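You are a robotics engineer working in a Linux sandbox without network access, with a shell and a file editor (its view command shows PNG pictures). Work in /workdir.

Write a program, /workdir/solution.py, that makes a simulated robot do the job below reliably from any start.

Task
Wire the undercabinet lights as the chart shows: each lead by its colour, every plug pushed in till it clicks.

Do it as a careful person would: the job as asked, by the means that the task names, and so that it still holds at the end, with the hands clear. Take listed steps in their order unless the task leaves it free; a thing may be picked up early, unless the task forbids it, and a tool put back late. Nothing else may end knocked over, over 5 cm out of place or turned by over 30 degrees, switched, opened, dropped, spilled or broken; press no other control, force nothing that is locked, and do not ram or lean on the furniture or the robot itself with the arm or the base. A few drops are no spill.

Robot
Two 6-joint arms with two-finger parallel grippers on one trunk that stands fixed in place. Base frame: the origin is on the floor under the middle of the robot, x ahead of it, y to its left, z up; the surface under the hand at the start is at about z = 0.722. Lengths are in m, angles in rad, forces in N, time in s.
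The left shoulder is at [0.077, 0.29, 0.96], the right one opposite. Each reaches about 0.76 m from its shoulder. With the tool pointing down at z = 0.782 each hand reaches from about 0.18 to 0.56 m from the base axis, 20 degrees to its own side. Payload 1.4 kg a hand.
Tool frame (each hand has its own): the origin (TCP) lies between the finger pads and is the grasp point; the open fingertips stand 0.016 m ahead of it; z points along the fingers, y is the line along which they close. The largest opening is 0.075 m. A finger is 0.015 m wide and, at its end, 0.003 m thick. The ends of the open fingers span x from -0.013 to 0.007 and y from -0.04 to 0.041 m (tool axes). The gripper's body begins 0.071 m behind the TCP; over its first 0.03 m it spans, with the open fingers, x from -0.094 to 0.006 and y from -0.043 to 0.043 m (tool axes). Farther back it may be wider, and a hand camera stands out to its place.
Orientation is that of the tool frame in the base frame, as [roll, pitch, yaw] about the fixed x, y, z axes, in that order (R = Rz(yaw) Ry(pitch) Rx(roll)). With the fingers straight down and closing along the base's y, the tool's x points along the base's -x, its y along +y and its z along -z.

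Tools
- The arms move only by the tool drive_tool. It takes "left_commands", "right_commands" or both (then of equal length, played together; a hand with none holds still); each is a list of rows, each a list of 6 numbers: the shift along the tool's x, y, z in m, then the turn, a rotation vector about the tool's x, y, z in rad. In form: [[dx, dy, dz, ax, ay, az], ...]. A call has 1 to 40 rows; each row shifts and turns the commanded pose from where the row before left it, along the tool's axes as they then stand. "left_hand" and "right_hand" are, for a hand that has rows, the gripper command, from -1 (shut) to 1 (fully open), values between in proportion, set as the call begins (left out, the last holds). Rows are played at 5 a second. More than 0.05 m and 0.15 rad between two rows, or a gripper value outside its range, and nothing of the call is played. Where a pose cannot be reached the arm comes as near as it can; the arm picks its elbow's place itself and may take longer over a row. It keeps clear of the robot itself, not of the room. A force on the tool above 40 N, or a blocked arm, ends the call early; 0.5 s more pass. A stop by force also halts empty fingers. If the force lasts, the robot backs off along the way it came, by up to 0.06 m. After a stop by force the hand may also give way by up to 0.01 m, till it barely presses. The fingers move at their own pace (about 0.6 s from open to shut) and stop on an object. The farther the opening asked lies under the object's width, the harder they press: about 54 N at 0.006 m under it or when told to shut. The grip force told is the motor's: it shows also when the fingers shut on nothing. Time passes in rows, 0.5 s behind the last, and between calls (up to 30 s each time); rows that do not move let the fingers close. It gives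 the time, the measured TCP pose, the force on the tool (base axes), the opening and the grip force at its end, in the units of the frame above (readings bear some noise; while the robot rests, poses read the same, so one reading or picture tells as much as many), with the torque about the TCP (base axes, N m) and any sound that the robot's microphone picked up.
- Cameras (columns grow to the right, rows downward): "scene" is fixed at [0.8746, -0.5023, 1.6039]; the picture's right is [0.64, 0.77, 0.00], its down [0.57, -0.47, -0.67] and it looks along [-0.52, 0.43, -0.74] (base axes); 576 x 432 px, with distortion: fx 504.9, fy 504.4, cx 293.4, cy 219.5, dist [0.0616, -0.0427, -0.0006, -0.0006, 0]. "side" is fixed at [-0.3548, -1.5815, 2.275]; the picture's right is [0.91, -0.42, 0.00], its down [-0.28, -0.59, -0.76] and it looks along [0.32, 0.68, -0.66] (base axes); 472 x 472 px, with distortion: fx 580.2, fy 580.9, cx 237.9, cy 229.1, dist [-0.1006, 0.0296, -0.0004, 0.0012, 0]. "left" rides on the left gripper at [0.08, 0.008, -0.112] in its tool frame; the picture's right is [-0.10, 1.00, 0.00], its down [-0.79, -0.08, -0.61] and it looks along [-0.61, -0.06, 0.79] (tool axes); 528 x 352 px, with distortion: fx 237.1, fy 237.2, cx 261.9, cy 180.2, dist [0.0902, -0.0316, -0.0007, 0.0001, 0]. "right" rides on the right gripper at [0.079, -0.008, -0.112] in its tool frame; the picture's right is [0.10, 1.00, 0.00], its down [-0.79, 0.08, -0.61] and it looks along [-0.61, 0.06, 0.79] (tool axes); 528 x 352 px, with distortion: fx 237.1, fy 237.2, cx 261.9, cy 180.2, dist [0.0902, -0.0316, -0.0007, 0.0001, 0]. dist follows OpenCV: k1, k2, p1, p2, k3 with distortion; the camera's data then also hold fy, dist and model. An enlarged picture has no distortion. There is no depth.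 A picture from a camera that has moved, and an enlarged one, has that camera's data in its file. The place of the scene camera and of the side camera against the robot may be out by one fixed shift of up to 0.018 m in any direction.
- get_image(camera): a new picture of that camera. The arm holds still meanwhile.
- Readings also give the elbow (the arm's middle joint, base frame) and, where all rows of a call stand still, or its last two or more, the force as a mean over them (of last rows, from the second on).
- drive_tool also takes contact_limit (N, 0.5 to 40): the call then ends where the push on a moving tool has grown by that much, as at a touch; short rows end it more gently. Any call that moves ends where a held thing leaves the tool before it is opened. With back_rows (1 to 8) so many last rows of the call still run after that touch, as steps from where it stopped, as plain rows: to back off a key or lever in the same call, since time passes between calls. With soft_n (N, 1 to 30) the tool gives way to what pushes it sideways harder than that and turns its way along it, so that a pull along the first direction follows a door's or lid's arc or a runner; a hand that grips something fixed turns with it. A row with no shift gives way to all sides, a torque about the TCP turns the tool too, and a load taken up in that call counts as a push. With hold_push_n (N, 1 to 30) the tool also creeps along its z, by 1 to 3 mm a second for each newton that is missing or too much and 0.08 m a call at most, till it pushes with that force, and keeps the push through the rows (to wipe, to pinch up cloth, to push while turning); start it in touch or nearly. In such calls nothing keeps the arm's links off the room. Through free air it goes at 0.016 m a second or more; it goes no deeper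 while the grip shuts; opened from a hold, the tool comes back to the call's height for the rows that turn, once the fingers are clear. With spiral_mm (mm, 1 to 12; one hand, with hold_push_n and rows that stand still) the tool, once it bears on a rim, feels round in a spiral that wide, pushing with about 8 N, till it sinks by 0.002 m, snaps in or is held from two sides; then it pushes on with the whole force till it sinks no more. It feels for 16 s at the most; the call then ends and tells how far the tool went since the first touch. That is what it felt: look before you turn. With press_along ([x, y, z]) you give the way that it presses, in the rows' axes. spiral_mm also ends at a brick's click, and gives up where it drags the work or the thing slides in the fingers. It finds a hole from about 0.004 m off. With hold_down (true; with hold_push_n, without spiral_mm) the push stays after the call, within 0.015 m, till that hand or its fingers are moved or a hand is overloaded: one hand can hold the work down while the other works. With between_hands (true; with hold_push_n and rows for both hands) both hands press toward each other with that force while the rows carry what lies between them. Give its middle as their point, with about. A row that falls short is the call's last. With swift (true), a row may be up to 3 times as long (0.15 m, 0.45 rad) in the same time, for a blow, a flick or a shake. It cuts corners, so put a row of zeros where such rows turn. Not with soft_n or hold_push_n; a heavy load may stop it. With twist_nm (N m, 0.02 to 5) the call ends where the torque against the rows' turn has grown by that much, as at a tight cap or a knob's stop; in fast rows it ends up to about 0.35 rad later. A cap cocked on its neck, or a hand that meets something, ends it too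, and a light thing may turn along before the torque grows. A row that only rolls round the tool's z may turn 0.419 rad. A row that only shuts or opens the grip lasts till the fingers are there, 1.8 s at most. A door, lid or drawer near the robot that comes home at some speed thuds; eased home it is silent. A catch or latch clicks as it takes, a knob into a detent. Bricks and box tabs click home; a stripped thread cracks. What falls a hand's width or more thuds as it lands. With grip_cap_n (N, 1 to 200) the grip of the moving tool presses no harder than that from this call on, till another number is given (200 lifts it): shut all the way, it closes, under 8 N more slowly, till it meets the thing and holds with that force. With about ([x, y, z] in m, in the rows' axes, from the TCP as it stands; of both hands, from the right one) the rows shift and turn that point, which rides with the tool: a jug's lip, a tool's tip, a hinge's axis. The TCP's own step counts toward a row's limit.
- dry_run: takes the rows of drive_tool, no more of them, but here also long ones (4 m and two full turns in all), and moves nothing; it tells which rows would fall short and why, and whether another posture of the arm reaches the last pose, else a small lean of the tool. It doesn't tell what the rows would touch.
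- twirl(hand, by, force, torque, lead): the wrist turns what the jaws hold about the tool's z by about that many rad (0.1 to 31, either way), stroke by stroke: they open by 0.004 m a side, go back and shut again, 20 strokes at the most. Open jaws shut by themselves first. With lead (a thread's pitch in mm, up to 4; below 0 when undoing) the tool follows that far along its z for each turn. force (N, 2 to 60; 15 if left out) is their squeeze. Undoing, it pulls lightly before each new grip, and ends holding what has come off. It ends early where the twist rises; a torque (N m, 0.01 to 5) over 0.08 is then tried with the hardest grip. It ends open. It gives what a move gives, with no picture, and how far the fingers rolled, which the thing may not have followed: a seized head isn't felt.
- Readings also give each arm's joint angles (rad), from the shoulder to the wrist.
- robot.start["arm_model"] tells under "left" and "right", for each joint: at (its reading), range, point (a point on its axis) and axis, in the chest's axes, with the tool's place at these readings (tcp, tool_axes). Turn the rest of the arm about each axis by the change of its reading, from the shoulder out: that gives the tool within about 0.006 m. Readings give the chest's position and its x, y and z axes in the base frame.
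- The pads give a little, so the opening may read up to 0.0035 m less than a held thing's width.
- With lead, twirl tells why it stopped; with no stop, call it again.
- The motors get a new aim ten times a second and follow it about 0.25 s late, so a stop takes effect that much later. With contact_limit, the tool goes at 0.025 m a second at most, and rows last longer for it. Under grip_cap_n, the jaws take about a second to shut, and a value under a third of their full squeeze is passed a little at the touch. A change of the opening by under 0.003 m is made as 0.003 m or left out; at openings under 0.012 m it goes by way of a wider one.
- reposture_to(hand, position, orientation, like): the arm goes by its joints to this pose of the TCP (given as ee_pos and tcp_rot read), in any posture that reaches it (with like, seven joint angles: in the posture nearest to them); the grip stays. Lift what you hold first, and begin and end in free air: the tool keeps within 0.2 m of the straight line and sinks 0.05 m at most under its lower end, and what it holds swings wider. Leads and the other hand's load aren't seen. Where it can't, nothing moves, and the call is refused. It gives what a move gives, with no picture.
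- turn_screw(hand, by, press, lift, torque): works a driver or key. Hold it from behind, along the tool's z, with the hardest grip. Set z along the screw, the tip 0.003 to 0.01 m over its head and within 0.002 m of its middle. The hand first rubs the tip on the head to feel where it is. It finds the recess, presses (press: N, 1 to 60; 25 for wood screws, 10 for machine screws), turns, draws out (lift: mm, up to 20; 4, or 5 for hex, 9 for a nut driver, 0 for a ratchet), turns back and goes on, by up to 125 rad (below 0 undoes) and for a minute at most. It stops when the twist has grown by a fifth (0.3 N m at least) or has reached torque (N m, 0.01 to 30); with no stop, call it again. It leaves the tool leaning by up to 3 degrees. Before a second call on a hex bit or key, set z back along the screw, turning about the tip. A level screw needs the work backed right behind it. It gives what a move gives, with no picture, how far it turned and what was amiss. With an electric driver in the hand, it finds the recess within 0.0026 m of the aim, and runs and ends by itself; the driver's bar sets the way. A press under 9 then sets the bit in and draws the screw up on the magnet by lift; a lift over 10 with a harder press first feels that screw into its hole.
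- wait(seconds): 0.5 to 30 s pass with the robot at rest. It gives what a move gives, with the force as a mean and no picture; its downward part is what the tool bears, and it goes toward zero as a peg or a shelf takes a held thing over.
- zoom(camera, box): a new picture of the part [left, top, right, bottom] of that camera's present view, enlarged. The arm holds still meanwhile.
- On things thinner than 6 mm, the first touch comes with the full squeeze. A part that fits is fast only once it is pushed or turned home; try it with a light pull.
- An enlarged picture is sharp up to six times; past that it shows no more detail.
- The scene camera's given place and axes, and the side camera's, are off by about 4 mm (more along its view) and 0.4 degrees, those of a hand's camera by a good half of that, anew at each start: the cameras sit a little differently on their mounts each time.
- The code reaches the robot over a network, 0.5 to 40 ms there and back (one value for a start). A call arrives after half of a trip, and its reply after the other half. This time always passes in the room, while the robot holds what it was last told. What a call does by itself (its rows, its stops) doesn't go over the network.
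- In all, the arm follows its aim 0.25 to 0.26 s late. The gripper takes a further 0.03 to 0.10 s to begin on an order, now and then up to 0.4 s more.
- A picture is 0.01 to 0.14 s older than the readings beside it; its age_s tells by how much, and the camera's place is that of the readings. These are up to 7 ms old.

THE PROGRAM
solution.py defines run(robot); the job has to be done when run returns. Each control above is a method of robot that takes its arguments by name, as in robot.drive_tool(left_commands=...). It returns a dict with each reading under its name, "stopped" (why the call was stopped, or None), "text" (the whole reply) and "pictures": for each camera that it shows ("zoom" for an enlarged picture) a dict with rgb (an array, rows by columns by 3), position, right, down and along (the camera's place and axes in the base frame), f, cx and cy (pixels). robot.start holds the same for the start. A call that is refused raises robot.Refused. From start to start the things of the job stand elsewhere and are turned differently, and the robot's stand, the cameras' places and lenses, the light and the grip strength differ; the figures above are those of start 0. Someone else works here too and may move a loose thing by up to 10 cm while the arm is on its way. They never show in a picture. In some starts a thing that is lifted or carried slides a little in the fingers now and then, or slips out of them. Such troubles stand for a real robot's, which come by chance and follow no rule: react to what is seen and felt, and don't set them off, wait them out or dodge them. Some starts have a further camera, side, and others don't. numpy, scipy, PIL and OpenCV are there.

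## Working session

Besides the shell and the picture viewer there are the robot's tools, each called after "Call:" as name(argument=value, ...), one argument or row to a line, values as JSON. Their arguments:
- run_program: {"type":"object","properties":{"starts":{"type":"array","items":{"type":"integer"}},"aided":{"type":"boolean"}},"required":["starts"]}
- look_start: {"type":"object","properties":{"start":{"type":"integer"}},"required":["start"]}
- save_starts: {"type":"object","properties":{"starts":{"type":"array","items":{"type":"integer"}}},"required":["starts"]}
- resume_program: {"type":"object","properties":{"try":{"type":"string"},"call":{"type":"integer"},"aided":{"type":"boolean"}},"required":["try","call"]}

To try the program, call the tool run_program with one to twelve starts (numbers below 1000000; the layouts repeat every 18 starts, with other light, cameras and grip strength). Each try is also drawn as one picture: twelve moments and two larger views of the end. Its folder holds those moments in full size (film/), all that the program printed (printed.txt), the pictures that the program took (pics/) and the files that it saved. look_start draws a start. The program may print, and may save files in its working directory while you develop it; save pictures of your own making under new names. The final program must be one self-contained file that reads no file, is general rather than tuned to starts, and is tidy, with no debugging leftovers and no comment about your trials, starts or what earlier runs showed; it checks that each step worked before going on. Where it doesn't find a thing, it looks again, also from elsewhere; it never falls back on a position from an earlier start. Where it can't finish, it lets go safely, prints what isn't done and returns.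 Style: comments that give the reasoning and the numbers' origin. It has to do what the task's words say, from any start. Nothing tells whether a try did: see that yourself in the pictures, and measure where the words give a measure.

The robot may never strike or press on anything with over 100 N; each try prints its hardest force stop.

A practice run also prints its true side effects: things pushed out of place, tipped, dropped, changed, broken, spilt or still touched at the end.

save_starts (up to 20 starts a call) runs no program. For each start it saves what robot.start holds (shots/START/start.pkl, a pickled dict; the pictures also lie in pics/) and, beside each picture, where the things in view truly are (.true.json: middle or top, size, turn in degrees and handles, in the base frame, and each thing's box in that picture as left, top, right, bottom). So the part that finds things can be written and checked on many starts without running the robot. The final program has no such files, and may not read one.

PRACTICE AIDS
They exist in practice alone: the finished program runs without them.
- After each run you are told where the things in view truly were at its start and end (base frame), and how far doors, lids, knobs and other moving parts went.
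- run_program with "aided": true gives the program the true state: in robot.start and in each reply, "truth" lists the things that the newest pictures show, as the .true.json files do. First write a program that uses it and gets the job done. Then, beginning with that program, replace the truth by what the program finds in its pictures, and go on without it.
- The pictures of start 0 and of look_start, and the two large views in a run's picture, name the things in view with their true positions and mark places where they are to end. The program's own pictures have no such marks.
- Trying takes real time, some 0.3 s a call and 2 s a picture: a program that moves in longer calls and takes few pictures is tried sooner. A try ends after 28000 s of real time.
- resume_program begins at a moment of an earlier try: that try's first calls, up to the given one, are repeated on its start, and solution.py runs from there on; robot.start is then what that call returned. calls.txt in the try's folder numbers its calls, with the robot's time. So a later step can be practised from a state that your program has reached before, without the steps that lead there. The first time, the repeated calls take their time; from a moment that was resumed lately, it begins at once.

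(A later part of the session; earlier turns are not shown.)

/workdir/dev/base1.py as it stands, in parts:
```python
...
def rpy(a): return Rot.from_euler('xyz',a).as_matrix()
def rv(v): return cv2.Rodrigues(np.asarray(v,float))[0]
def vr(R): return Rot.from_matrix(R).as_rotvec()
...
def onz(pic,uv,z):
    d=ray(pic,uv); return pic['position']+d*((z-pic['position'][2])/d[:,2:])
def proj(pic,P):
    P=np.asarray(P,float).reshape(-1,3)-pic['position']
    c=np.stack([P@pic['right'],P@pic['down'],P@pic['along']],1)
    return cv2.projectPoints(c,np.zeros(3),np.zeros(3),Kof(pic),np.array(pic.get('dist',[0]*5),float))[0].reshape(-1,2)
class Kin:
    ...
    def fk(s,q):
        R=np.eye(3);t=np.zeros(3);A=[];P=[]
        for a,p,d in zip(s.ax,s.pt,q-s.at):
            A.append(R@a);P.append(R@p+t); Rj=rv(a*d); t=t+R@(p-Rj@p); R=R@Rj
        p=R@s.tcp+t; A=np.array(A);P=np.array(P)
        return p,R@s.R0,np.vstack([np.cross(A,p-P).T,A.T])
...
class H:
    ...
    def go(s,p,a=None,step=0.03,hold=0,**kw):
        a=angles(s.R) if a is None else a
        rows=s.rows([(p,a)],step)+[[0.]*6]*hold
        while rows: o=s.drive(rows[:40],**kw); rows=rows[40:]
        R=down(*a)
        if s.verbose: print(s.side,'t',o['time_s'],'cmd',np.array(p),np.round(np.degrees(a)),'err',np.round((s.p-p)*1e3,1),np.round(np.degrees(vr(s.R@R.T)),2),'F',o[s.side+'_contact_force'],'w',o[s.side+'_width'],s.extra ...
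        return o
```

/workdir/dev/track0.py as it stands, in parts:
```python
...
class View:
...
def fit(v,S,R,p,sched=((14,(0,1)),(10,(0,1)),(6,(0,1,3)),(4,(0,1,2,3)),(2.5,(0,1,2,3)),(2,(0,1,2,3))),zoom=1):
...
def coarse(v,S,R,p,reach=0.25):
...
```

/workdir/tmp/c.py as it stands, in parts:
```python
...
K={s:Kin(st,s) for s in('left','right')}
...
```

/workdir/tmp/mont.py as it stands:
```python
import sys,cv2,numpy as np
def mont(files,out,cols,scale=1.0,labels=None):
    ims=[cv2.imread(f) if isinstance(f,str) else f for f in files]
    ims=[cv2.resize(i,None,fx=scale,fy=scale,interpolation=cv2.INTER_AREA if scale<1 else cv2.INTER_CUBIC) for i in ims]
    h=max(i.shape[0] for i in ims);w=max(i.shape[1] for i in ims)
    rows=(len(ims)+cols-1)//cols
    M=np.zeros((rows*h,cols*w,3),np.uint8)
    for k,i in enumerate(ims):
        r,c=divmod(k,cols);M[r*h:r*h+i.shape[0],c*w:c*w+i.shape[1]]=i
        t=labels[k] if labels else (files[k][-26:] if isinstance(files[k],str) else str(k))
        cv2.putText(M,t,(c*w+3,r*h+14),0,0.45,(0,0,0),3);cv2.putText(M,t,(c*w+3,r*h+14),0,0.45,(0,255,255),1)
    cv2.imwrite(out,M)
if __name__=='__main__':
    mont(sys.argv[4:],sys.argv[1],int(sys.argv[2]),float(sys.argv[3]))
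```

View /workdir/tmp/m1.png

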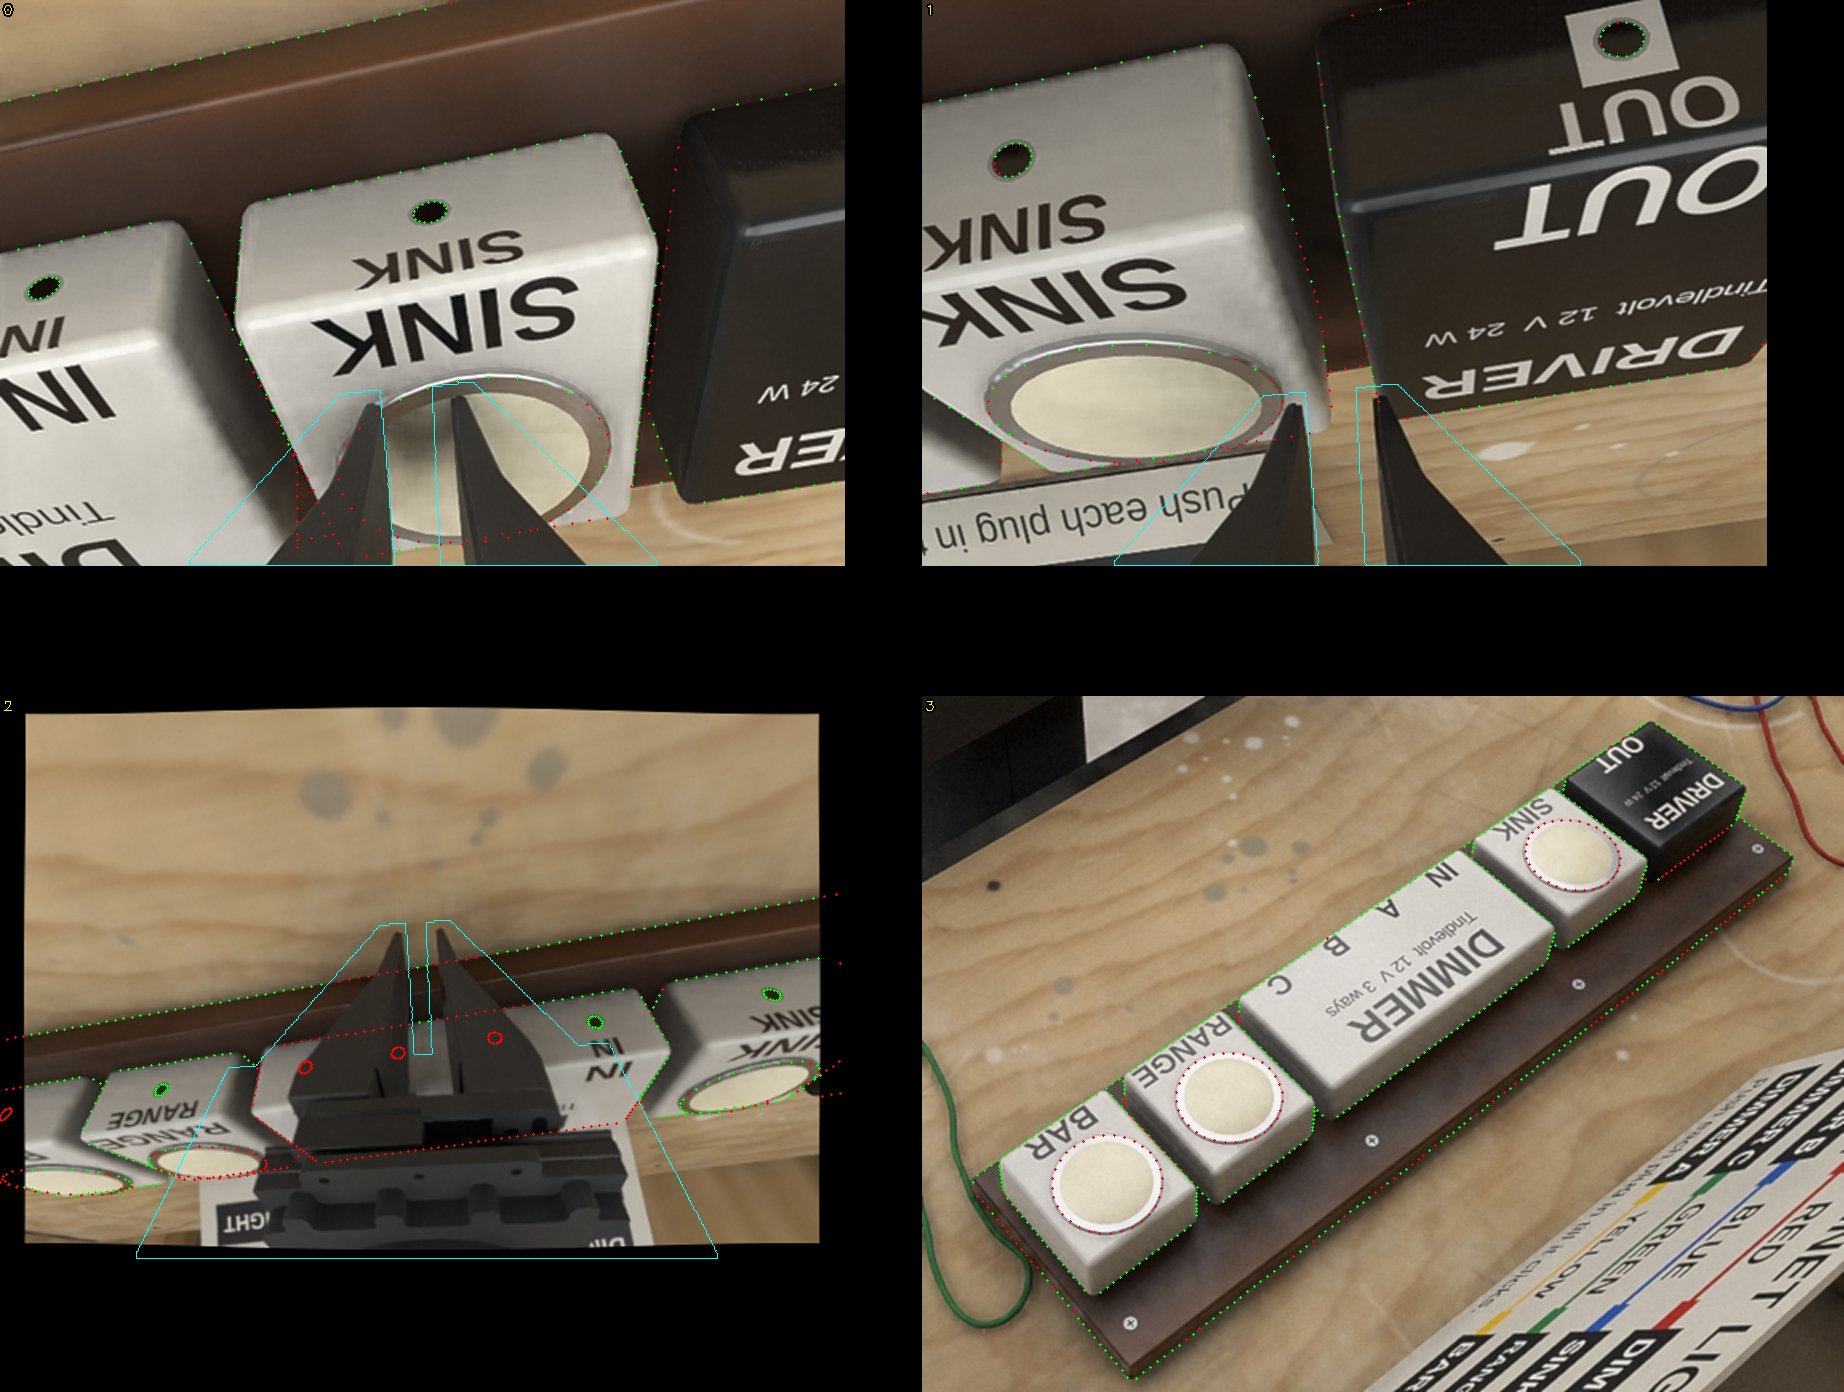

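```bash
cd /workdir; cat > tmp/d.py <<'E'
import sys,json;sys.path.insert(0,'dev');sys.path.insert(0,'tmp')
from track0 import *
from scipy.optimize import least_squares
S,poses,good=pickle.load(open('tmp/poses2.pkl','rb'))
out={}
def corners(t):
    a=np.radians(t['yaw']+90);ax=np.array([np.cos(a),np.sin(a),0]);b=np.array([-ax[1],ax[0],0])
    return np.array([np.array(t['centre'])+ax*i*0.024+b*j*0.007+[0,0,k*0.007] for i in(-1,1) for j in(-1,1) for k in(-1,1)])
for s in range(18):
    st=pickle.load(open(f'shots/{s}/start.pkl','rb'));pic=st['pictures']['scene']
    T=[t for t in json.load(open(f'shots/{s}/pics/000_scene.true.json'))['things'] if 'plug' in t['name']]
    C=np.array([t['centre'] for t in T]);B=np.array([t['box'] for t in T],float);c=(B[:,:2]+B[:,2:])/2-0.5
    # board against the scene camera
    v=View(pic);best=None
    for dx in (0.42,0.52):
      for _,R,p in coarse(v,S,v.R,v.p-[dx,0,0.722],0.2)[:2]:
        # slide on the table instead of turning
        d=R@v.R.T; g=np.array([0.05,0,0.04]); ray_=d.T@(g-p); G=v.p+ray_*(0.762-v.p[2])/ray_[2]
        for yaw in (-0.1,-0.05,0,0.05,0.1):
            Rb=rv([0,0,yaw]);O=G-Rb@g
            R1,p1,info=fit(v,S,Rb.T@v.R,Rb.T@(v.p-O),sched=((6,(0,1)),(4,(0,1)),(2,(0,1))))
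            sc=0 if info is None else (np.abs(info[3])<0.6).sum()
            if best is None or sc>best[0]: best=(sc,R1,p1,info[4] if info else 0)
    sc,R1,p1,tot=best
    # plugs in the board frame, then the board in the base frame
    pb=dict(pic,position=p1,right=R1[:,0],down=R1[:,1],along=R1[:,2]);Q=onz(pb,c,0.007)[:,:2]
    r=least_squares(lambda x:((Q@rv([0,0,x[2]])[:2,:2].T+x[:2])-C[:,:2]).ravel()*1e3,[0.4,0,0],loss='soft_l1',f_scale=2)
    print(s,sc,tot,np.round(r.x[:2],4),'yaw',np.round(np.degrees(r.x[2]),1),'rms',np.round(np.abs(r.fun).mean(),1),len(T))
    out[s]=r.x
pickle.dump(out,open('tmp/boards.pkl','wb'))
E
python3 tmp/d.py
```

```text
0 467 556 [0.427  0.0039] yaw -0.1 rms 1.6 8
1 544 624 [0.4794 0.1029] yaw -0.0 rms 1.1 8
2 560 635 [0.429  0.0021] yaw -0.0 rms 0.8 8
3 336 625 [0.4282 0.1327] yaw -0.1 rms 2.4 8
4 428 626 [0.5293 0.1225] yaw -0.1 rms 2.9 8
5 574 637 [ 0.4756 -0.0962] yaw -0.1 rms 1.3 8
6 527 639 [0.5291 0.1023] yaw 0.0 rms 0.8 8
7 520 625 [ 0.4799 -0.0939] yaw -0.1 rms 1.1 8Traceback (most recent call last):
  File "/workdir/tmp/d.py", line 12, in <module>
    C=np.array([t['centre'] for t in T]);B=np.array([t['box'] for t in T],float);c=(B[:,:2]+B[:,2:])/2-0.5
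                                                     ~^^^^^^^
KeyError: 'box'
```

```bash
cd /workdir; sed -i "s/if 'plug' in t\['name'\]\]/if 'plug' in t['name'] and 'box' in t]/" tmp/d.py; python3 tmp/d.py | tail -10
cat > tmp/c2.py <<'E'
exec(open('tmp/c.py').read().split("def res(")[0])
D=[d for d in D if d[0]!=14]
def res(x,use,show=False):
    out=[];Rb=np.eye(3);O=np.array([0.4285,0.003,0.722])
    x=x*use
    for i,side,q,p,R,J,cp,cR,po,F in D:
        y=x[:27] if side=='left' else x[27:]
        dq=y[:6]+y[6:12]*J[2]*[0,1,1,1,1,1]
        p0,R0,_=K[side].fk(q);p1,R1,_=K[side].fk(q+dq)
        Rs=rv(y[24:27]);b=np.array([0.06,0.3 if side=='left' else -0.3,0.92])
        p1=b+Rs@(p1-b);R1=Rs@R1
        dR=R1@rv(y[21:24])@R0.T;tp=p+p1-p0+y[18:21]
        cp1=tp+dR@(cp-p)+R1@y[12:15];cR1=dR@cR@rv(y[15:18])
        Rm=Rb@po[0];pm=Rb@po[1]+O
        tm=pm+Rm@cR1.T@(tp-cp1)
        e=np.r_[(tm-tp)*1e3,np.degrees(vr(Rm@cR1.T))];out+=list(e/[1,1,1,.3,.3,.3])
        if show: print(i,side,np.round(e,1),'raw tcp err',np.round((tm-p)*1e3,1),np.round(np.degrees(vr(R.T@Rm@cR.T@R)),1))
    for y in (x[:27],x[27:]): out+=list(y[:6]/0.06)+list(y[6:12]/0.1)+list(y[12:15]/0.002)+list(y[15:18]/0.005)+list(y[18:21]/0.01)+list(y[21:24]/0.06)+list(y[24:27]/0.02)
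    return np.array(out)
for name,u in dict(joint=[1,0,0,0,0],jsag=[1,1,0,0,0],jbase=[1,1,1,0,0],tool=[0,1,1,1,0],jtool=[1,1,0,1,0],all=[1,1,1,1,1]).items():
    use=np.tile(np.r_[[u[0]]*6,[u[1]]*6,[1]*6,[u[2]]*3,[u[3]]*3,[u[4]]*3],2)
    r=least_squares(res,np.zeros(54),args=(use,),loss='soft_l1');x=r.x*use
    print(name,round(r.cost,1));
    for y in (x[:27],x[27:]): print('  ',*[np.round(a,1) for a in (np.degrees(y[:6]),np.degrees(y[6:12]),y[12:15]*1e3,y[18:21]*1e3,np.degrees(y[21:24]),np.degrees(y[24:]))])
res(x,use,True)
E
python3 tmp/c2.py
```

```text
8 120 532 [0.6989 0.0106] yaw 0.7 rms 7.0 7
9 506 635 [0.4787 0.0543] yaw 0.0 rms 0.8 8
10 550 673 [0.4262 0.102 ] yaw -0.1 rms 1.2 8
11 192 575 [0.4121 0.1053] yaw 0.1 rms 1.0 8
12 482 672 [0.4264 0.0011] yaw -0.1 rms 1.5 8
13 518 621 [0.431  0.0034] yaw -0.2 rms 1.5 8
14 428 537 [0.4279 0.0537] yaw 0.0 rms 0.7 8
15 483 625 [ 0.4287 -0.0479] yaw -0.2 rms 4.1 8
16 265 671 [ 0.4283 -0.0462] yaw -0.5 rms 1.2 8
17 404 657 [ 0.5282 -0.0992] yaw 0.0 rms 3.3 8
fk dev 0.000709105890904671
joint 127.3
   [-0.8  1.5 -1.5  2.9 -0.2 -5.1] [ 0.  0.  0.  0.  0. -0.] [-1.2 -1.3 -5. ] [0. 0. 0.] [-0. -0.  0.] [ 0.  0. -0.]
   [ 1.1 -1.8  3.  -4.7  0.7  2.7] [-0.  0.  0. -0. -0.  0.] [ 2.9 -1.4  0.1] [-0.  0.  0.] [-0.  0.  0.] [-0. -0. -0.]
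jsag 119.5
   [-0.8  0.9 -1.6  3.1 -0.2 -5.1] [ 0.  -0.6 -0.3 -4.8 -1.  -0.1] [-1.2 -1.3 -2.8] [0. 0. 0.] [0. 0. 0.] [ 0.  0. -0.]
   [ 1.2 -3.3  3.6 -4.6  0.8  2.8] [-0.  -2.7  1.5 -2.7 -1.  -0.1] [ 2.4 -1.3  1.9] [-0. -0.  0.] [ 0.  0. -0.] [-0. -0.  0.]
jbase 49.0
   [-0.3 -2.3  1.7  2.7 -0.  -4.8] [-0.  -3.8  3.1 -5.3 -1.5 -0. ] [ 0.9  1.  -4.1] [11.2 -4.3 -5. ] [0. 0. 0.] [ 0.  0. -0.]
   [ 0.3 -1.9  0.7 -3.2  0.7  2.1] [ 0.  -3.5  3.2 -3.3 -0.5 -0.1] [-1.5  2.6 -0.1] [-15.5  -3.2  -4.6] [ 0. -0. -0.] [ 0. -0.  0.]
tool 118.4
   [ 0.  0.  0. -0. -0. -0.] [ -0.    0.  -10.4   5.   -5.5  -0.1] [ 1.2  3.9 -0.1] [11.8 -2.1  9.5] [-0.   0.4  4.5] [ 0. -0. -0.]
   [ 0.  0. -0. -0.  0. -0.] [  0.   -1.2  11.3 -12.3   1.1  -0.1] [-2.2  4.5 -4.7] [-14.1  -3.  -12.2] [-0.2 -1.8  2. ] [-0.  0. -0.]
jtool 117.5
   [-0.8  0.9 -1.5  3.1 -0.2 -2.4] [ 0.  -0.7 -0.3 -4.8 -1.4 -0. ] [-1.5 -0.1 -2.9] [-0.  0.  0.] [ 0.1 -0.1  2.8] [ 0.  0. -0.]
   [ 1.2 -3.1  3.5 -4.4  0.8  1.2] [ 0.  -2.6  1.7 -3.2 -0.2 -0.1] [ 1.7 -0.1  1.4] [ 0. -0. -0.] [-0.1 -0.5  1.7] [ 0. -0.  0.]
all 27.7
   [-0.5  0.9  0.2  2.2 -0.7 -4.1] [-0.   0.4 -1.9 -2.3 -3.7  0. ] [ 1.6  0.9 -3.9] [ 9.  -4.5 -2.3] [0.3 0.3 0.7] [ 0.3 -1.4  0.1]
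   [ 0.1  0.7 -0.3 -3.6  0.2  3.1] [ 0.  -0.7  0.3 -1.9 -2.3 -0.1] [-0.8  2.1  0.5] [-17.1  -3.2  -2.4] [ 0.   0.1 -1. ] [-0.1 -1.1  0. ]
0 left [-0.2 -0.   0.3 -0.2  0.1  0.1] raw tcp err [-3.7  4.  -2.1] [0.  2.8 4.5]
2 left [ 0.6  1.1  0.3  0.  -0.1  0.1] raw tcp err [-1.3  8.8 -3. ] [-1.   2.6  4.8]
4 left [-0.2  0.1 -0.   0.   0.1 -0.1] raw tcp err [ 0.6 10.6 -4.4] [-1.6  2.5  5.2]
10 left [ 0.1 -0.4 -0.6 -0.1 -0.2  0.1] raw tcp err [-3.1  5.9 -7.5] [-0.5  2.7  5.2]
12 left [-0.5  1.2  0.1 -0.  -0.2  0.1] raw tcp err [-2.4  6.7 -1.5] [-0.7  2.4  4.5]
15 left [ 0.6 -0.1  0.1  0.2 -0.1  0.2] raw tcp err [-3.3  6.  -2.3] [-2.1  1.5  4.8]
16 left [ 0.4 -0.1 -1.4  0.2 -0.1  0.5] raw tcp err [ 3.   4.3 -2.4] [2.1 1.9 3.7]
17 left [-0.2 -1.5 -0.2 -0.   0.1 -0.2] raw tcp err [-0.7  4.4  0.1] [-0.7  2.5  4.4]
19 left [ 0.7 -0.2  0.4  0.  -0.1 -0.1] raw tcp err [ 2.3  8.5 -0.1] [-1.3  2.2  4.3]
20 left [ 0.6  0.3  0.4  0.   0.  -0.1] raw tcp err [ 4.3 11.1 -1.5] [-1.8  2.   4.4]
21 left [-0.5 -0.3  0.3 -0.1  0.4 -0. ] raw tcp err [-2.9  4.4 -0.9] [-0.2  2.9  4.6]
22 left [ 0.1  0.5 -0.  -0.  -0.1 -0. ] raw tcp err [ 0.7 10.7 -3.3] [-1.5  2.3  4.9]
23 left [-0.7  0.3 -0.1  0.1  0.1 -0.2] raw tcp err [ 2.4 12.7 -4.4] [-2.   2.2  5.2]
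25 left [-0.1 -0.6  0.3 -0.1 -0.  -0.2] raw tcp err [ 0.6 10.7 -5.7] [-1.4  2.4  5.8]
26 left [-0.6 -0.2 -0.3  0.1  0.1 -0.2] raw tcp err [ 2.8 13.3 -6.9] [-2.   2.2  6.1]
27 right [0.5 0.3 0.1 0.2 0.1 0.1] raw tcp err [0.3 1.4 4.3] [-0.6 -3.9  2. ]
29 right [-0.2  0.9  0.3  0.1  0.1  0.1] raw tcp err [-1.4  5.5  3.8] [-1.  -3.7  2.2]
31 right [0.  0.3 0.5 0.  0.1 0.1] raw tcp err [-2.7  7.6  2.6] [-1.5 -3.4  2.3]
33 right [-0.2  0.5  0.2 -0.  -0.   0.2] raw tcp err [-5.1  9.4  2.1] [-1.8 -3.2  2.5]
35 right [ 0.3 -0.5 -0.  -0.1  0.   0. ] raw tcp err [-5.2  7.5  5.1] [-1.4 -3.1  3. ]
37 right [-0.1 -0.5  0.   0.   0.1 -0. ] raw tcp err [-3.   2.1  8.6] [-0.6 -3.7  2.4]
39 right [-0.4 -1.2 -0.4 -0.1 -0.4 -0.2] raw tcp err [-2.1  3.2  1.4] [-0.5 -4.3  2.2]
40 right [-2.   0.5 -0.6 -0.  -0.3  0.1] raw tcp err [-6.3  8.8  0.4] [-1.5 -3.8  2.2]
41 right [-0.1  0.1 -1.3 -0.1 -0.1 -0.1] raw tcp err [-2.9  4.   1. ] [ 2.2 -3.3  1.4]
42 right [ 0.2 -0.7  0.3  0.1 -0.3 -0.2] raw tcp err [0.1 3.6 2.8] [-3.  -3.   2.9]
43 right [ 0.2 -0.3 -1.1  0.2  0.   0. ] raw tcp err [-3.9  4.3 -2.1] [ 3.7 -1.8  1.8]
44 right [ 0.1  0.5 -0.7  0.1  0.1  0. ] raw tcp err [-0.6  5.  -2.8] [-0.9 -3.9  1.9]
45 right [-0.2  0.4  1.  -0.1  0.2 -0.3] raw tcp err [ 0.7  1.8 -1.1] [-0.3 -4.   2.2]
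46 right [ 0.2  0.1  0.2 -0.  -0.   0.1] raw tcp err [-0.8  6.2 -2.5] [-1.3 -3.8  1.8]
47 right [ 0.5 -0.5 -0.3 -0.1 -0.   0.1] raw tcp err [-2.2  7.5 -3.9] [-1.7 -3.6  1.8]
48 right [-0.3 -0.6  0.4 -0.1  0.1 -0.3] raw tcp err [0.5 1.1 2.2] [-0.4 -3.9  2.3]
49 right [0.1 0.4 0.5 0.1 0.1 0.1] raw tcp err [-1.7  7.3  1.8] [-1.5 -3.6  2.1]
50 right [ 0.3 -0.2  0.1  0.   0.1  0.1] raw tcp err [-3.1  8.7 -0.3] [-1.9 -3.2  2.3]
```

Call:
save_starts(
  starts=[18,19,20,21,22,23,24,25,26,27,28,29,30,31,32,33,34,35],
)

```text
shots/18: start.pkl, pics/000_scene.true.json, pics/000_right.true.json, pics/000_left.true.json, pics/000_side.true.json
shots/19: start.pkl, pics/000_scene.true.json, pics/000_right.true.json, pics/000_left.true.json, pics/000_side.true.json
shots/20: start.pkl, pics/000_scene.true.json, pics/000_right.true.json, pics/000_left.true.json, pics/000_side.true.json
shots/21: start.pkl, pics/000_scene.true.json, pics/000_right.true.json, pics/000_left.true.json, pics/000_side.true.json
shots/22: start.pkl, pics/000_scene.true.json, pics/000_right.true.json, pics/000_left.true.json, pics/000_side.true.json
shots/23: start.pkl, pics/000_scene.true.json, pics/000_right.true.json, pics/000_left.true.json, pics/000_side.true.json
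shots/24: start.pkl, pics/000_scene.true.json, pics/000_right.true.json, pics/000_left.true.json, pics/000_side.true.json
shots/25: start.pkl, pics/000_scene.true.json, pics/000_right.true.json, pics/000_left.true.json, pics/000_side.true.json
shots/26: start.pkl, pics/000_scene.true.json, pics/000_right.true.json, pics/000_left.true.json, pics/000_side.true.json
shots/27: start.pkl, pics/000_scene.true.json, pics/000_right.true.json, pics/000_left.true.json, pics/000_side.true.json
shots/28: start.pkl, pics/000_scene.true.json, pics/000_right.true.json, pics/000_left.true.json, pics/000_side.true.json
shots/29: start.pkl, pics/000_scene.true.json, pics/000_right.true.json, pics/000_left.true.json, pics/000_side.true.json
shots/30: start.pkl, pics/000_scene.true.json, pics/000_right.true.json, pics/000_left.true.json, pics/000_side.true.json
shots/31: start.pkl, pics/000_scene.true.json, pics/000_right.true.json, pics/000_left.true.json, pics/000_side.true.json
shots/32: start.pkl, pics/000_scene.true.json, pics/000_right.true.json, pics/000_left.true.json, pics/000_side.true.json
shots/33: start.pkl, pics/000_scene.true.json, pics/000_right.true.json, pics/000_left.true.json, pics/000_side.true.json
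shots/34: start.pkl, pics/000_scene.true.json, pics/000_right.true.json, pics/000_left.true.json, pics/000_side.true.json
shots/35: start.pkl, pics/000_scene.true.json, pics/000_right.true.json, pics/000_left.true.json, pics/000_side.true.json
```

```bash
cd /workdir; cat > tmp/a.py <<'E'
import sys,json;sys.path.insert(0,'dev');sys.path.insert(0,'tmp')
from base1 import *
from mont import mont
ims=[]
for s in range(36):
    st=pickle.load(open(f'shots/{s}/start.pkl','rb'));P=st['pictures']
    T=[t['centre'] for t in json.load(open(f'shots/{s}/pics/000_scene.true.json'))['things'] if 'red plug' in t['name']]
    if s%3==0: print(s,[(c,p['rgb'].shape[:2],p['f'],p['model'],float(p['dist'][0])) for c,p in P.items()],T[:1])
    if s>=18: ims.append(P['left' if s%2 else 'right']['rgb'][...,::-1])
print({len(pickle.load(open(f'shots/{s}/start.pkl','rb'))['pictures']) for s in range(36)})
mont(ims,'tmp/m1.png',5,0.65)
E
python3 tmp/a.py
```

```text
0 [('scene', (432, 576), 504.9, 'radial', 0.0616), ('right', (352, 528), 237.1, 'radial', 0.0902), ('left', (352, 528), 237.1, 'radial', 0.0902), ('side', (472, 472), 580.2, 'radial', -0.1006)] [[0.41, 0.488, 0.729]]
3 [('scene', (432, 576), 423.4, 'radial', 0.0616), ('right', (352, 528), 237.1, 'radial', 0.0902), ('left', (352, 528), 237.1, 'radial', 0.0902), ('side', (472, 472), 580.2, 'radial', -0.1006)] [[0.302, 0.578, 0.729]]
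6 [('scene', (432, 576), 358.2, 'radial', 0.0616), ('right', (352, 528), 237.1, 'radial', 0.0902), ('left', (352, 528), 237.1, 'radial', 0.0902), ('side', (472, 472), 580.2, 'radial', -0.1006)] [[0.521, 0.56, 0.729]]
9 [('scene', (432, 576), 452.2, 'radial', 0.0616), ('right', (352, 528), 237.1, 'radial', 0.0902), ('left', (352, 528), 237.1, 'radial', 0.0902), ('side', (472, 472), 379.7, 'radial', -0.1006)] [[0.277, 0.505, 0.729]]
12 [('scene', (432, 576), 483.9, 'radial', 0.0616), ('right', (352, 528), 237.1, 'radial', 0.0902), ('left', (352, 528), 237.1, 'radial', 0.0902), ('side', (472, 472), 474.1, 'radial', -0.1006)] [[0.246, 0.454, 0.729]]
15 [('scene', (432, 576), 581.5, 'radial', 0.0616), ('right', (352, 528), 237.1, 'radial', 0.0902), ('left', (352, 528), 237.1, 'radial', 0.0902), ('side', (472, 472), 520.2, 'radial', -0.1006)] [[0.405, 0.419, 0.729]]
18 [('scene', (432, 576), 434.7, 'radial', 0.0616), ('right', (352, 528), 237.1, 'radial', 0.0902), ('left', (352, 528), 237.1, 'radial', 0.0902), ('side', (472, 472), 475.1, 'radial', -0.1006)] [[0.41, 0.488, 0.729]]
21 [('scene', (432, 576), 419.7, 'radial', 0.0616), ('right', (352, 528), 237.1, 'radial', 0.0902), ('left', (352, 528), 237.1, 'radial', 0.0902), ('side', (472, 472), 425.8, 'radial', -0.1006)] [[0.302, 0.578, 0.729]]
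24 [('scene', (432, 576), 385.3, 'radial', 0.0616), ('right', (352, 528), 237.1, 'radial', 0.0902), ('left', (352, 528), 237.1, 'radial', 0.0902), ('side', (472, 472), 580.2, 'radial', -0.1006)] [[0.521, 0.561, 0.729]]
27 [('scene', (432, 576), 554.8, 'radial', 0.0616), ('right', (352, 528), 237.1, 'radial', 0.0902), ('left', (352, 528), 237.1, 'radial', 0.0902), ('side', (472, 472), 580.2, 'radial', -0.1006)] [[0.277, 0.505, 0.729]]
30 [('scene', (432, 576), 461.4, 'radial', 0.0616), ('right', (352, 528), 237.1, 'radial', 0.0902), ('left', (352, 528), 237.1, 'radial', 0.0902), ('side', (472, 472), 509.7, 'radial', -0.1006)] [[0.246, 0.454, 0.729]]
33 [('scene', (432, 576), 458.8, 'radial', 0.0616), ('right', (352, 528), 237.1, 'radial', 0.0902), ('left', (352, 528), 237.1, 'radial', 0.0902), ('side', (472, 472), 461.8, 'radial', -0.1006)] [[0.405, 0.419, 0.729]]
{4}
```

View /workdir/tmp/m1.png

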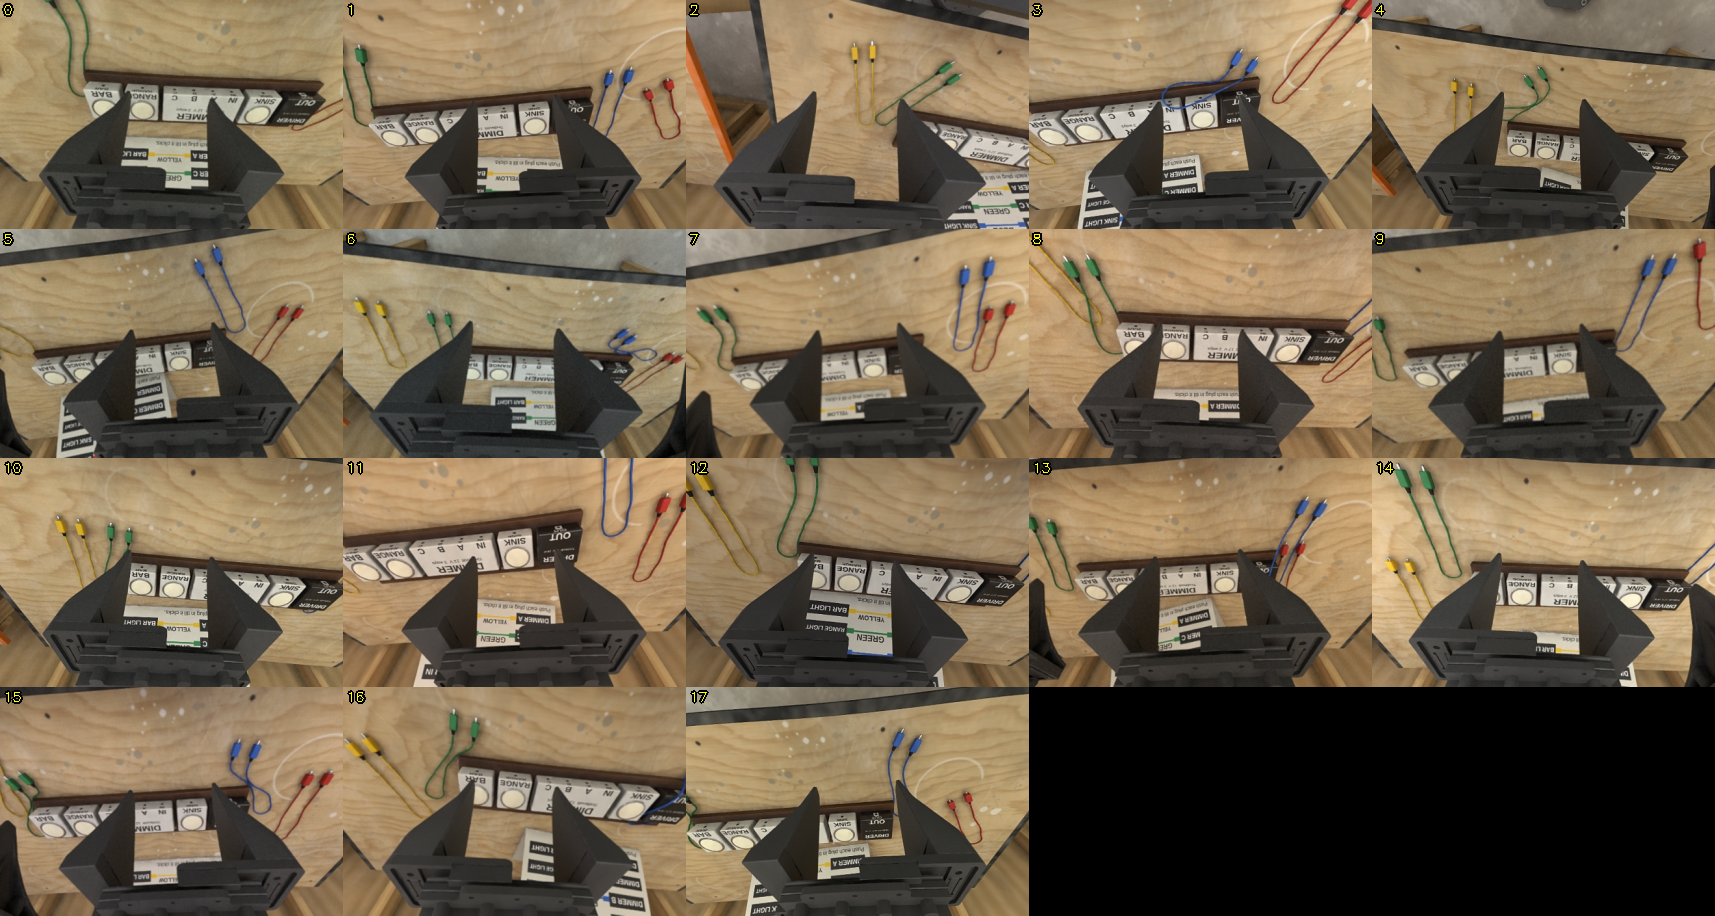

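```bash
cd /workdir; cat > tmp/a.py <<'E'
import sys,json;sys.path.insert(0,'dev');sys.path.insert(0,'tmp')
from base1 import *
from mont import mont
M=[];cols={c:[] for c in('red','blue','green','yellow','wood')}
for s in range(36):
    st=pickle.load(open(f'shots/{s}/start.pkl','rb'));P=st['pictures']
    for h in('left','right'):
        R=rpy(st[h+'_tcp_rot']);p=P[h]
        M.append(np.r_[R.T@(p['position']-st[h+'_ee_pos'])*1e3,R.T@p['along'],(R.T@p['right'])[[0,2]],p['f']]*np.r_[1,1 if h=='left' else -1,1,1,1 if h=='left' else -1,1,1 if h=='left' else -1,1 if h=='left' else -1,1])
    for h in P:
        if h=='side': continue
        im=P[h]['rgb'].astype(float)
        for t in json.load(open(f'shots/{s}/pics/000_{h}.true.json'))['things']:
            if 'plug' in t['name'] and 'box' in t:
                b=t['box']
                if min(b[:2])<8 or b[2]>im.shape[1]-8 or b[3]>im.shape[0]-8: continue
                c=np.median(im[(b[1]+b[3])//2-1:(b[1]+b[3])//2+2,(b[0]+b[2])//2-1:(b[0]+b[2])//2+2].reshape(-1,3),0)
                if c.max()-c.min()>25: cols[t['name'].split()[0]].append(c)
                cols['wood'].append(np.median(im[b[1]-8:b[3]+8,b[0]-8:b[2]+8].reshape(-1,3),0))
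M=np.array(M);print(M.min(0));print(np.median(M,0));print(M.max(0));print(np.round(M[::6],2))
im=np.full((600,600,3),255,np.uint8)
for c,v in cols.items():
    v=np.array(v)+8;a=np.log(v[:,0]/v[:,1]);b=np.log(v[:,1]/v[:,2])
    print(c,len(v),'RG',np.percentile(a,[1,5,50,95,99]),'GB',np.percentile(b,[1,5,50,95,99]),'max',np.percentile(v.max(1),[1,50,99]))
E
python3 tmp/a.py
```

```text
[  78.3395    6.6827 -113.7564   -0.6113   -0.062     0.789    -0.0999   -0.0031  237.1   ]
[  79.6806    7.8239 -112.6014   -0.6094   -0.0597    0.7906   -0.0973   -0.      237.1   ]
[  80.765     9.0199 -111.7853   -0.6071   -0.0567    0.7923   -0.0945    0.0038  237.1   ]
[[  79.46    8.66 -112.32   -0.61   -0.06    0.79   -0.1    -0.    237.1 ]
 [  80.07    8.49 -112.33   -0.61   -0.06    0.79   -0.1    -0.    237.1 ]
 [  79.78    7.99 -112.15   -0.61   -0.06    0.79   -0.1    -0.    237.1 ]
 [  79.85    8.42 -112.24   -0.61   -0.06    0.79   -0.1    -0.    237.1 ]
 [  80.63    7.8  -112.52   -0.61   -0.06    0.79   -0.1     0.    237.1 ]
 [  79.46    7.13 -112.09   -0.61   -0.06    0.79   -0.1     0.    237.1 ]
 [  78.62    7.33 -112.18   -0.61   -0.06    0.79   -0.1    -0.    237.1 ]
 [  80.28    7.21 -112.24   -0.61   -0.06    0.79   -0.1    -0.    237.1 ]
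 [  79.66    8.83 -112.22   -0.61   -0.06    0.79   -0.1    -0.    237.1 ]
 [  80.08    7.31 -111.94   -0.61   -0.06    0.79   -0.1     0.    237.1 ]
 [  78.34    7.92 -112.04   -0.61   -0.06    0.79   -0.1     0.    237.1 ]
 [  79.66    8.56 -112.6    -0.61   -0.06    0.79   -0.1     0.    237.1 ]]
red 120 RG [0.1724 0.7261 0.9944 1.1896 1.2451] GB [-0.371   0.069   0.1441  0.303   0.4094] max [108.19 172.   224.24]
blue 128 RG [-0.5148 -0.4781 -0.3735 -0.2397 -0.2169] GB [-0.6268 -0.5862 -0.5138 -0.4021 -0.3631] max [ 85.62 164.   203.73]
green 147 RG [-0.7298 -0.7019 -0.5991 -0.4355 -0.4043] GB [0.3194 0.3492 0.4497 0.5787 0.6949] max [ 71.3  127.   157.62]
yellow 112 RG [0.1495 0.1634 0.214  0.3181 0.3436] GB [0.813  0.8863 1.2138 1.7426 1.8313] max [126.   215.   257.89]
wood 510 RG [0.0611 0.0989 0.1551 0.2177 0.2703] GB [0.1264 0.17   0.2768 0.3712 0.4124] max [122.18 169.25 212.82]
```

```bash
cd /workdir; cat > tmp/a.py <<'E'
import sys,json;sys.path.insert(0,'dev');sys.path.insert(0,'tmp')
from base1 import *
from mont import mont
print([ (pickle.load(open(f'shots/{s}/start.pkl','rb'))['left_width'],pickle.load(open(f'shots/{s}/start.pkl','rb'))['right_width']) for s in (18,20,24,29,30)])
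mont([cv2.imread(f'shots/{s}/pics/000_{h}.png')[120:,40:480] for s,h in ((18,'right'),(20,'right'),(24,'right'),(30,'right'),(29,'left'),(19,'left'))],'tmp/m1.png',3,1.0)
E
python3 tmp/a.py
```

```text
[(0.0751, 0.0751), (0.075, 0.075), (0.075, 0.075), (0.0751, 0.0751), (0.075, 0.075)]
```

View /workdir/tmp/m1.png

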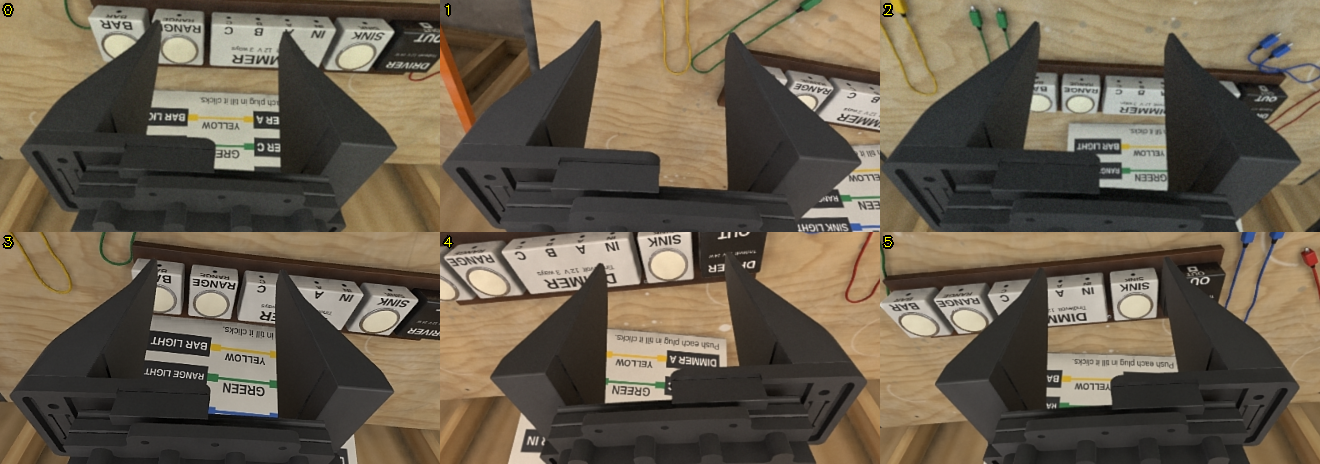

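```bash
cd /workdir; cat dev/base1.py > solution.py; cat >> solution.py <<'E'
def run(robot):
    log=[]
    L=H(robot,'left');R=H(robot,'right');L.verbose=R.verbose=False
    sc=robot.start['pictures']['scene']
    def snap(h,zoom=None,full=True):
        if full: o=robot.get_image(camera=h.side); log.append((h.side,h.o,o['pictures'][h.side]))
        if zoom:
            o=robot.zoom(camera=h.side,box=zoom); log.append((h.side,h.o,o['pictures']['zoom']))
    L.go([0.3,0.42,0.95],[0,0])
    for a in ([0.87,0,0.85],[0.87,0,-0.6],[-0.7,0.85,0]):
        R.go([0.42,-0.2,0.88],a,grip=-0.63,hold=3);R.go([0.42,-0.2,0.88],a)
        u=proj(sc,R.p-0.025*R.R[:,2])[0]
        o=robot.zoom(camera='scene',box=[int(u[0]-48),int(u[1]-36),int(u[0]+48),int(u[1]+36)]); log.append(('scene',R.o,o['pictures']['zoom']))
    R.go([0.33,-0.25,0.88],[0,0])
    for g in (1,0.3,-0.2,-0.63,-1):
        R.go([0.30,-0.1,0.80],[0,0],grip=g,hold=3); snap(R,[174,120,350,238])
    R.go([0.33,-0.25,0.85],[0,0],grip=0)
    for p,a in (([0.275,-0.28,0.79],[0.4,-0.1]),([0.27,-0.27,0.78],[1.9,0.0]),([0.26,-0.28,0.78],[-1.2,0.5]),([0.25,-0.42,0.79],[-0.3,-0.3])):
        R.go(p,a,hold=3); snap(R,[174,70,350,188])
    R.go([0.3,-0.42,0.95],[0,0])
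    pickle.dump(log,open('log.pkl','wb'))
E
```

```text
(no output)
```

Call:
run_program(
  starts=[0],
  aided=true,
)

```text
start 0: the program ran to its end; ended at 40 s after 40 calls; force stops 0; side effects: none; picture: runs/006_start0/film.png
truly, at the start (base frame, m): red lead middle [0.502, 0.394, 0.725]; red plug middle [0.41, 0.488, 0.729], turned -126.0 degrees; red plug middle [0.385, 0.454, 0.729], turned -126.0 degrees; blue lead middle [0.363, 0.403, 0.73]; blue plug middle [0.234, 0.381, 0.729], turned -70.0 degrees; blue plug middle [0.248, 0.341, 0.729], turned -70.0 degrees; green lead middle [0.39, -0.284, 0.725]; green plug middle [0.258, -0.258, 0.729], turned -68.0 degrees; green plug middle [0.274, -0.297, 0.729], turned -68.0 degrees; yellow lead middle [0.353, -0.467, 0.725]; yellow plug middle [0.237, -0.405, 0.729], turned -109.0 degrees; yellow plug middle [0.223, -0.445, 0.729], turned -109.0 degrees
truly, at the end (base frame, m): red lead middle [0.502, 0.394, 0.725]; red plug middle [0.41, 0.488, 0.729], turned -126.0 degrees; red plug middle [0.385, 0.454, 0.729], turned -126.0 degrees; blue lead middle [0.363, 0.403, 0.73]; blue plug middle [0.234, 0.381, 0.729], turned -70.0 degrees; blue plug middle [0.248, 0.341, 0.729], turned -70.0 degrees; green lead middle [0.39, -0.284, 0.725]; green plug middle [0.258, -0.258, 0.729], turned -68.0 degrees; green plug middle [0.274, -0.297, 0.729], turned -68.0 degrees; yellow lead middle [0.353, -0.467, 0.725]; yellow plug middle [0.237, -0.405, 0.729], turned -109.0 degrees; yellow plug middle [0.223, -0.445, 0.729], turned -109.0 degrees
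```

```bash
cd /workdir; cat > tmp/a.py <<'E'
import sys,json;sys.path.insert(0,'dev');sys.path.insert(0,'tmp')
from base1 import *
from mont import mont
l=pickle.load(open('runs/005_start0/log.pkl','rb'))
idx=[0,1,2,4,10,14,16,18,20]
mont([l[i][2]['rgb'][...,::-1] for i in idx],'tmp/m1.png',3,1.0,[str(i) for i in idx])
E
python3 tmp/a.py
```

```text
Traceback (most recent call last):
  File "/workdir/tmp/a.py", line 4, in <module>
    l=pickle.load(open('runs/005_start0/log.pkl','rb'))
                  ~~~~^^^^^^^^^^^^^^^^^^^^^^^^^^^^^^^^
FileNotFoundError: [Errno 2] No such file or directory: 'runs/005_start0/log.pkl'
```

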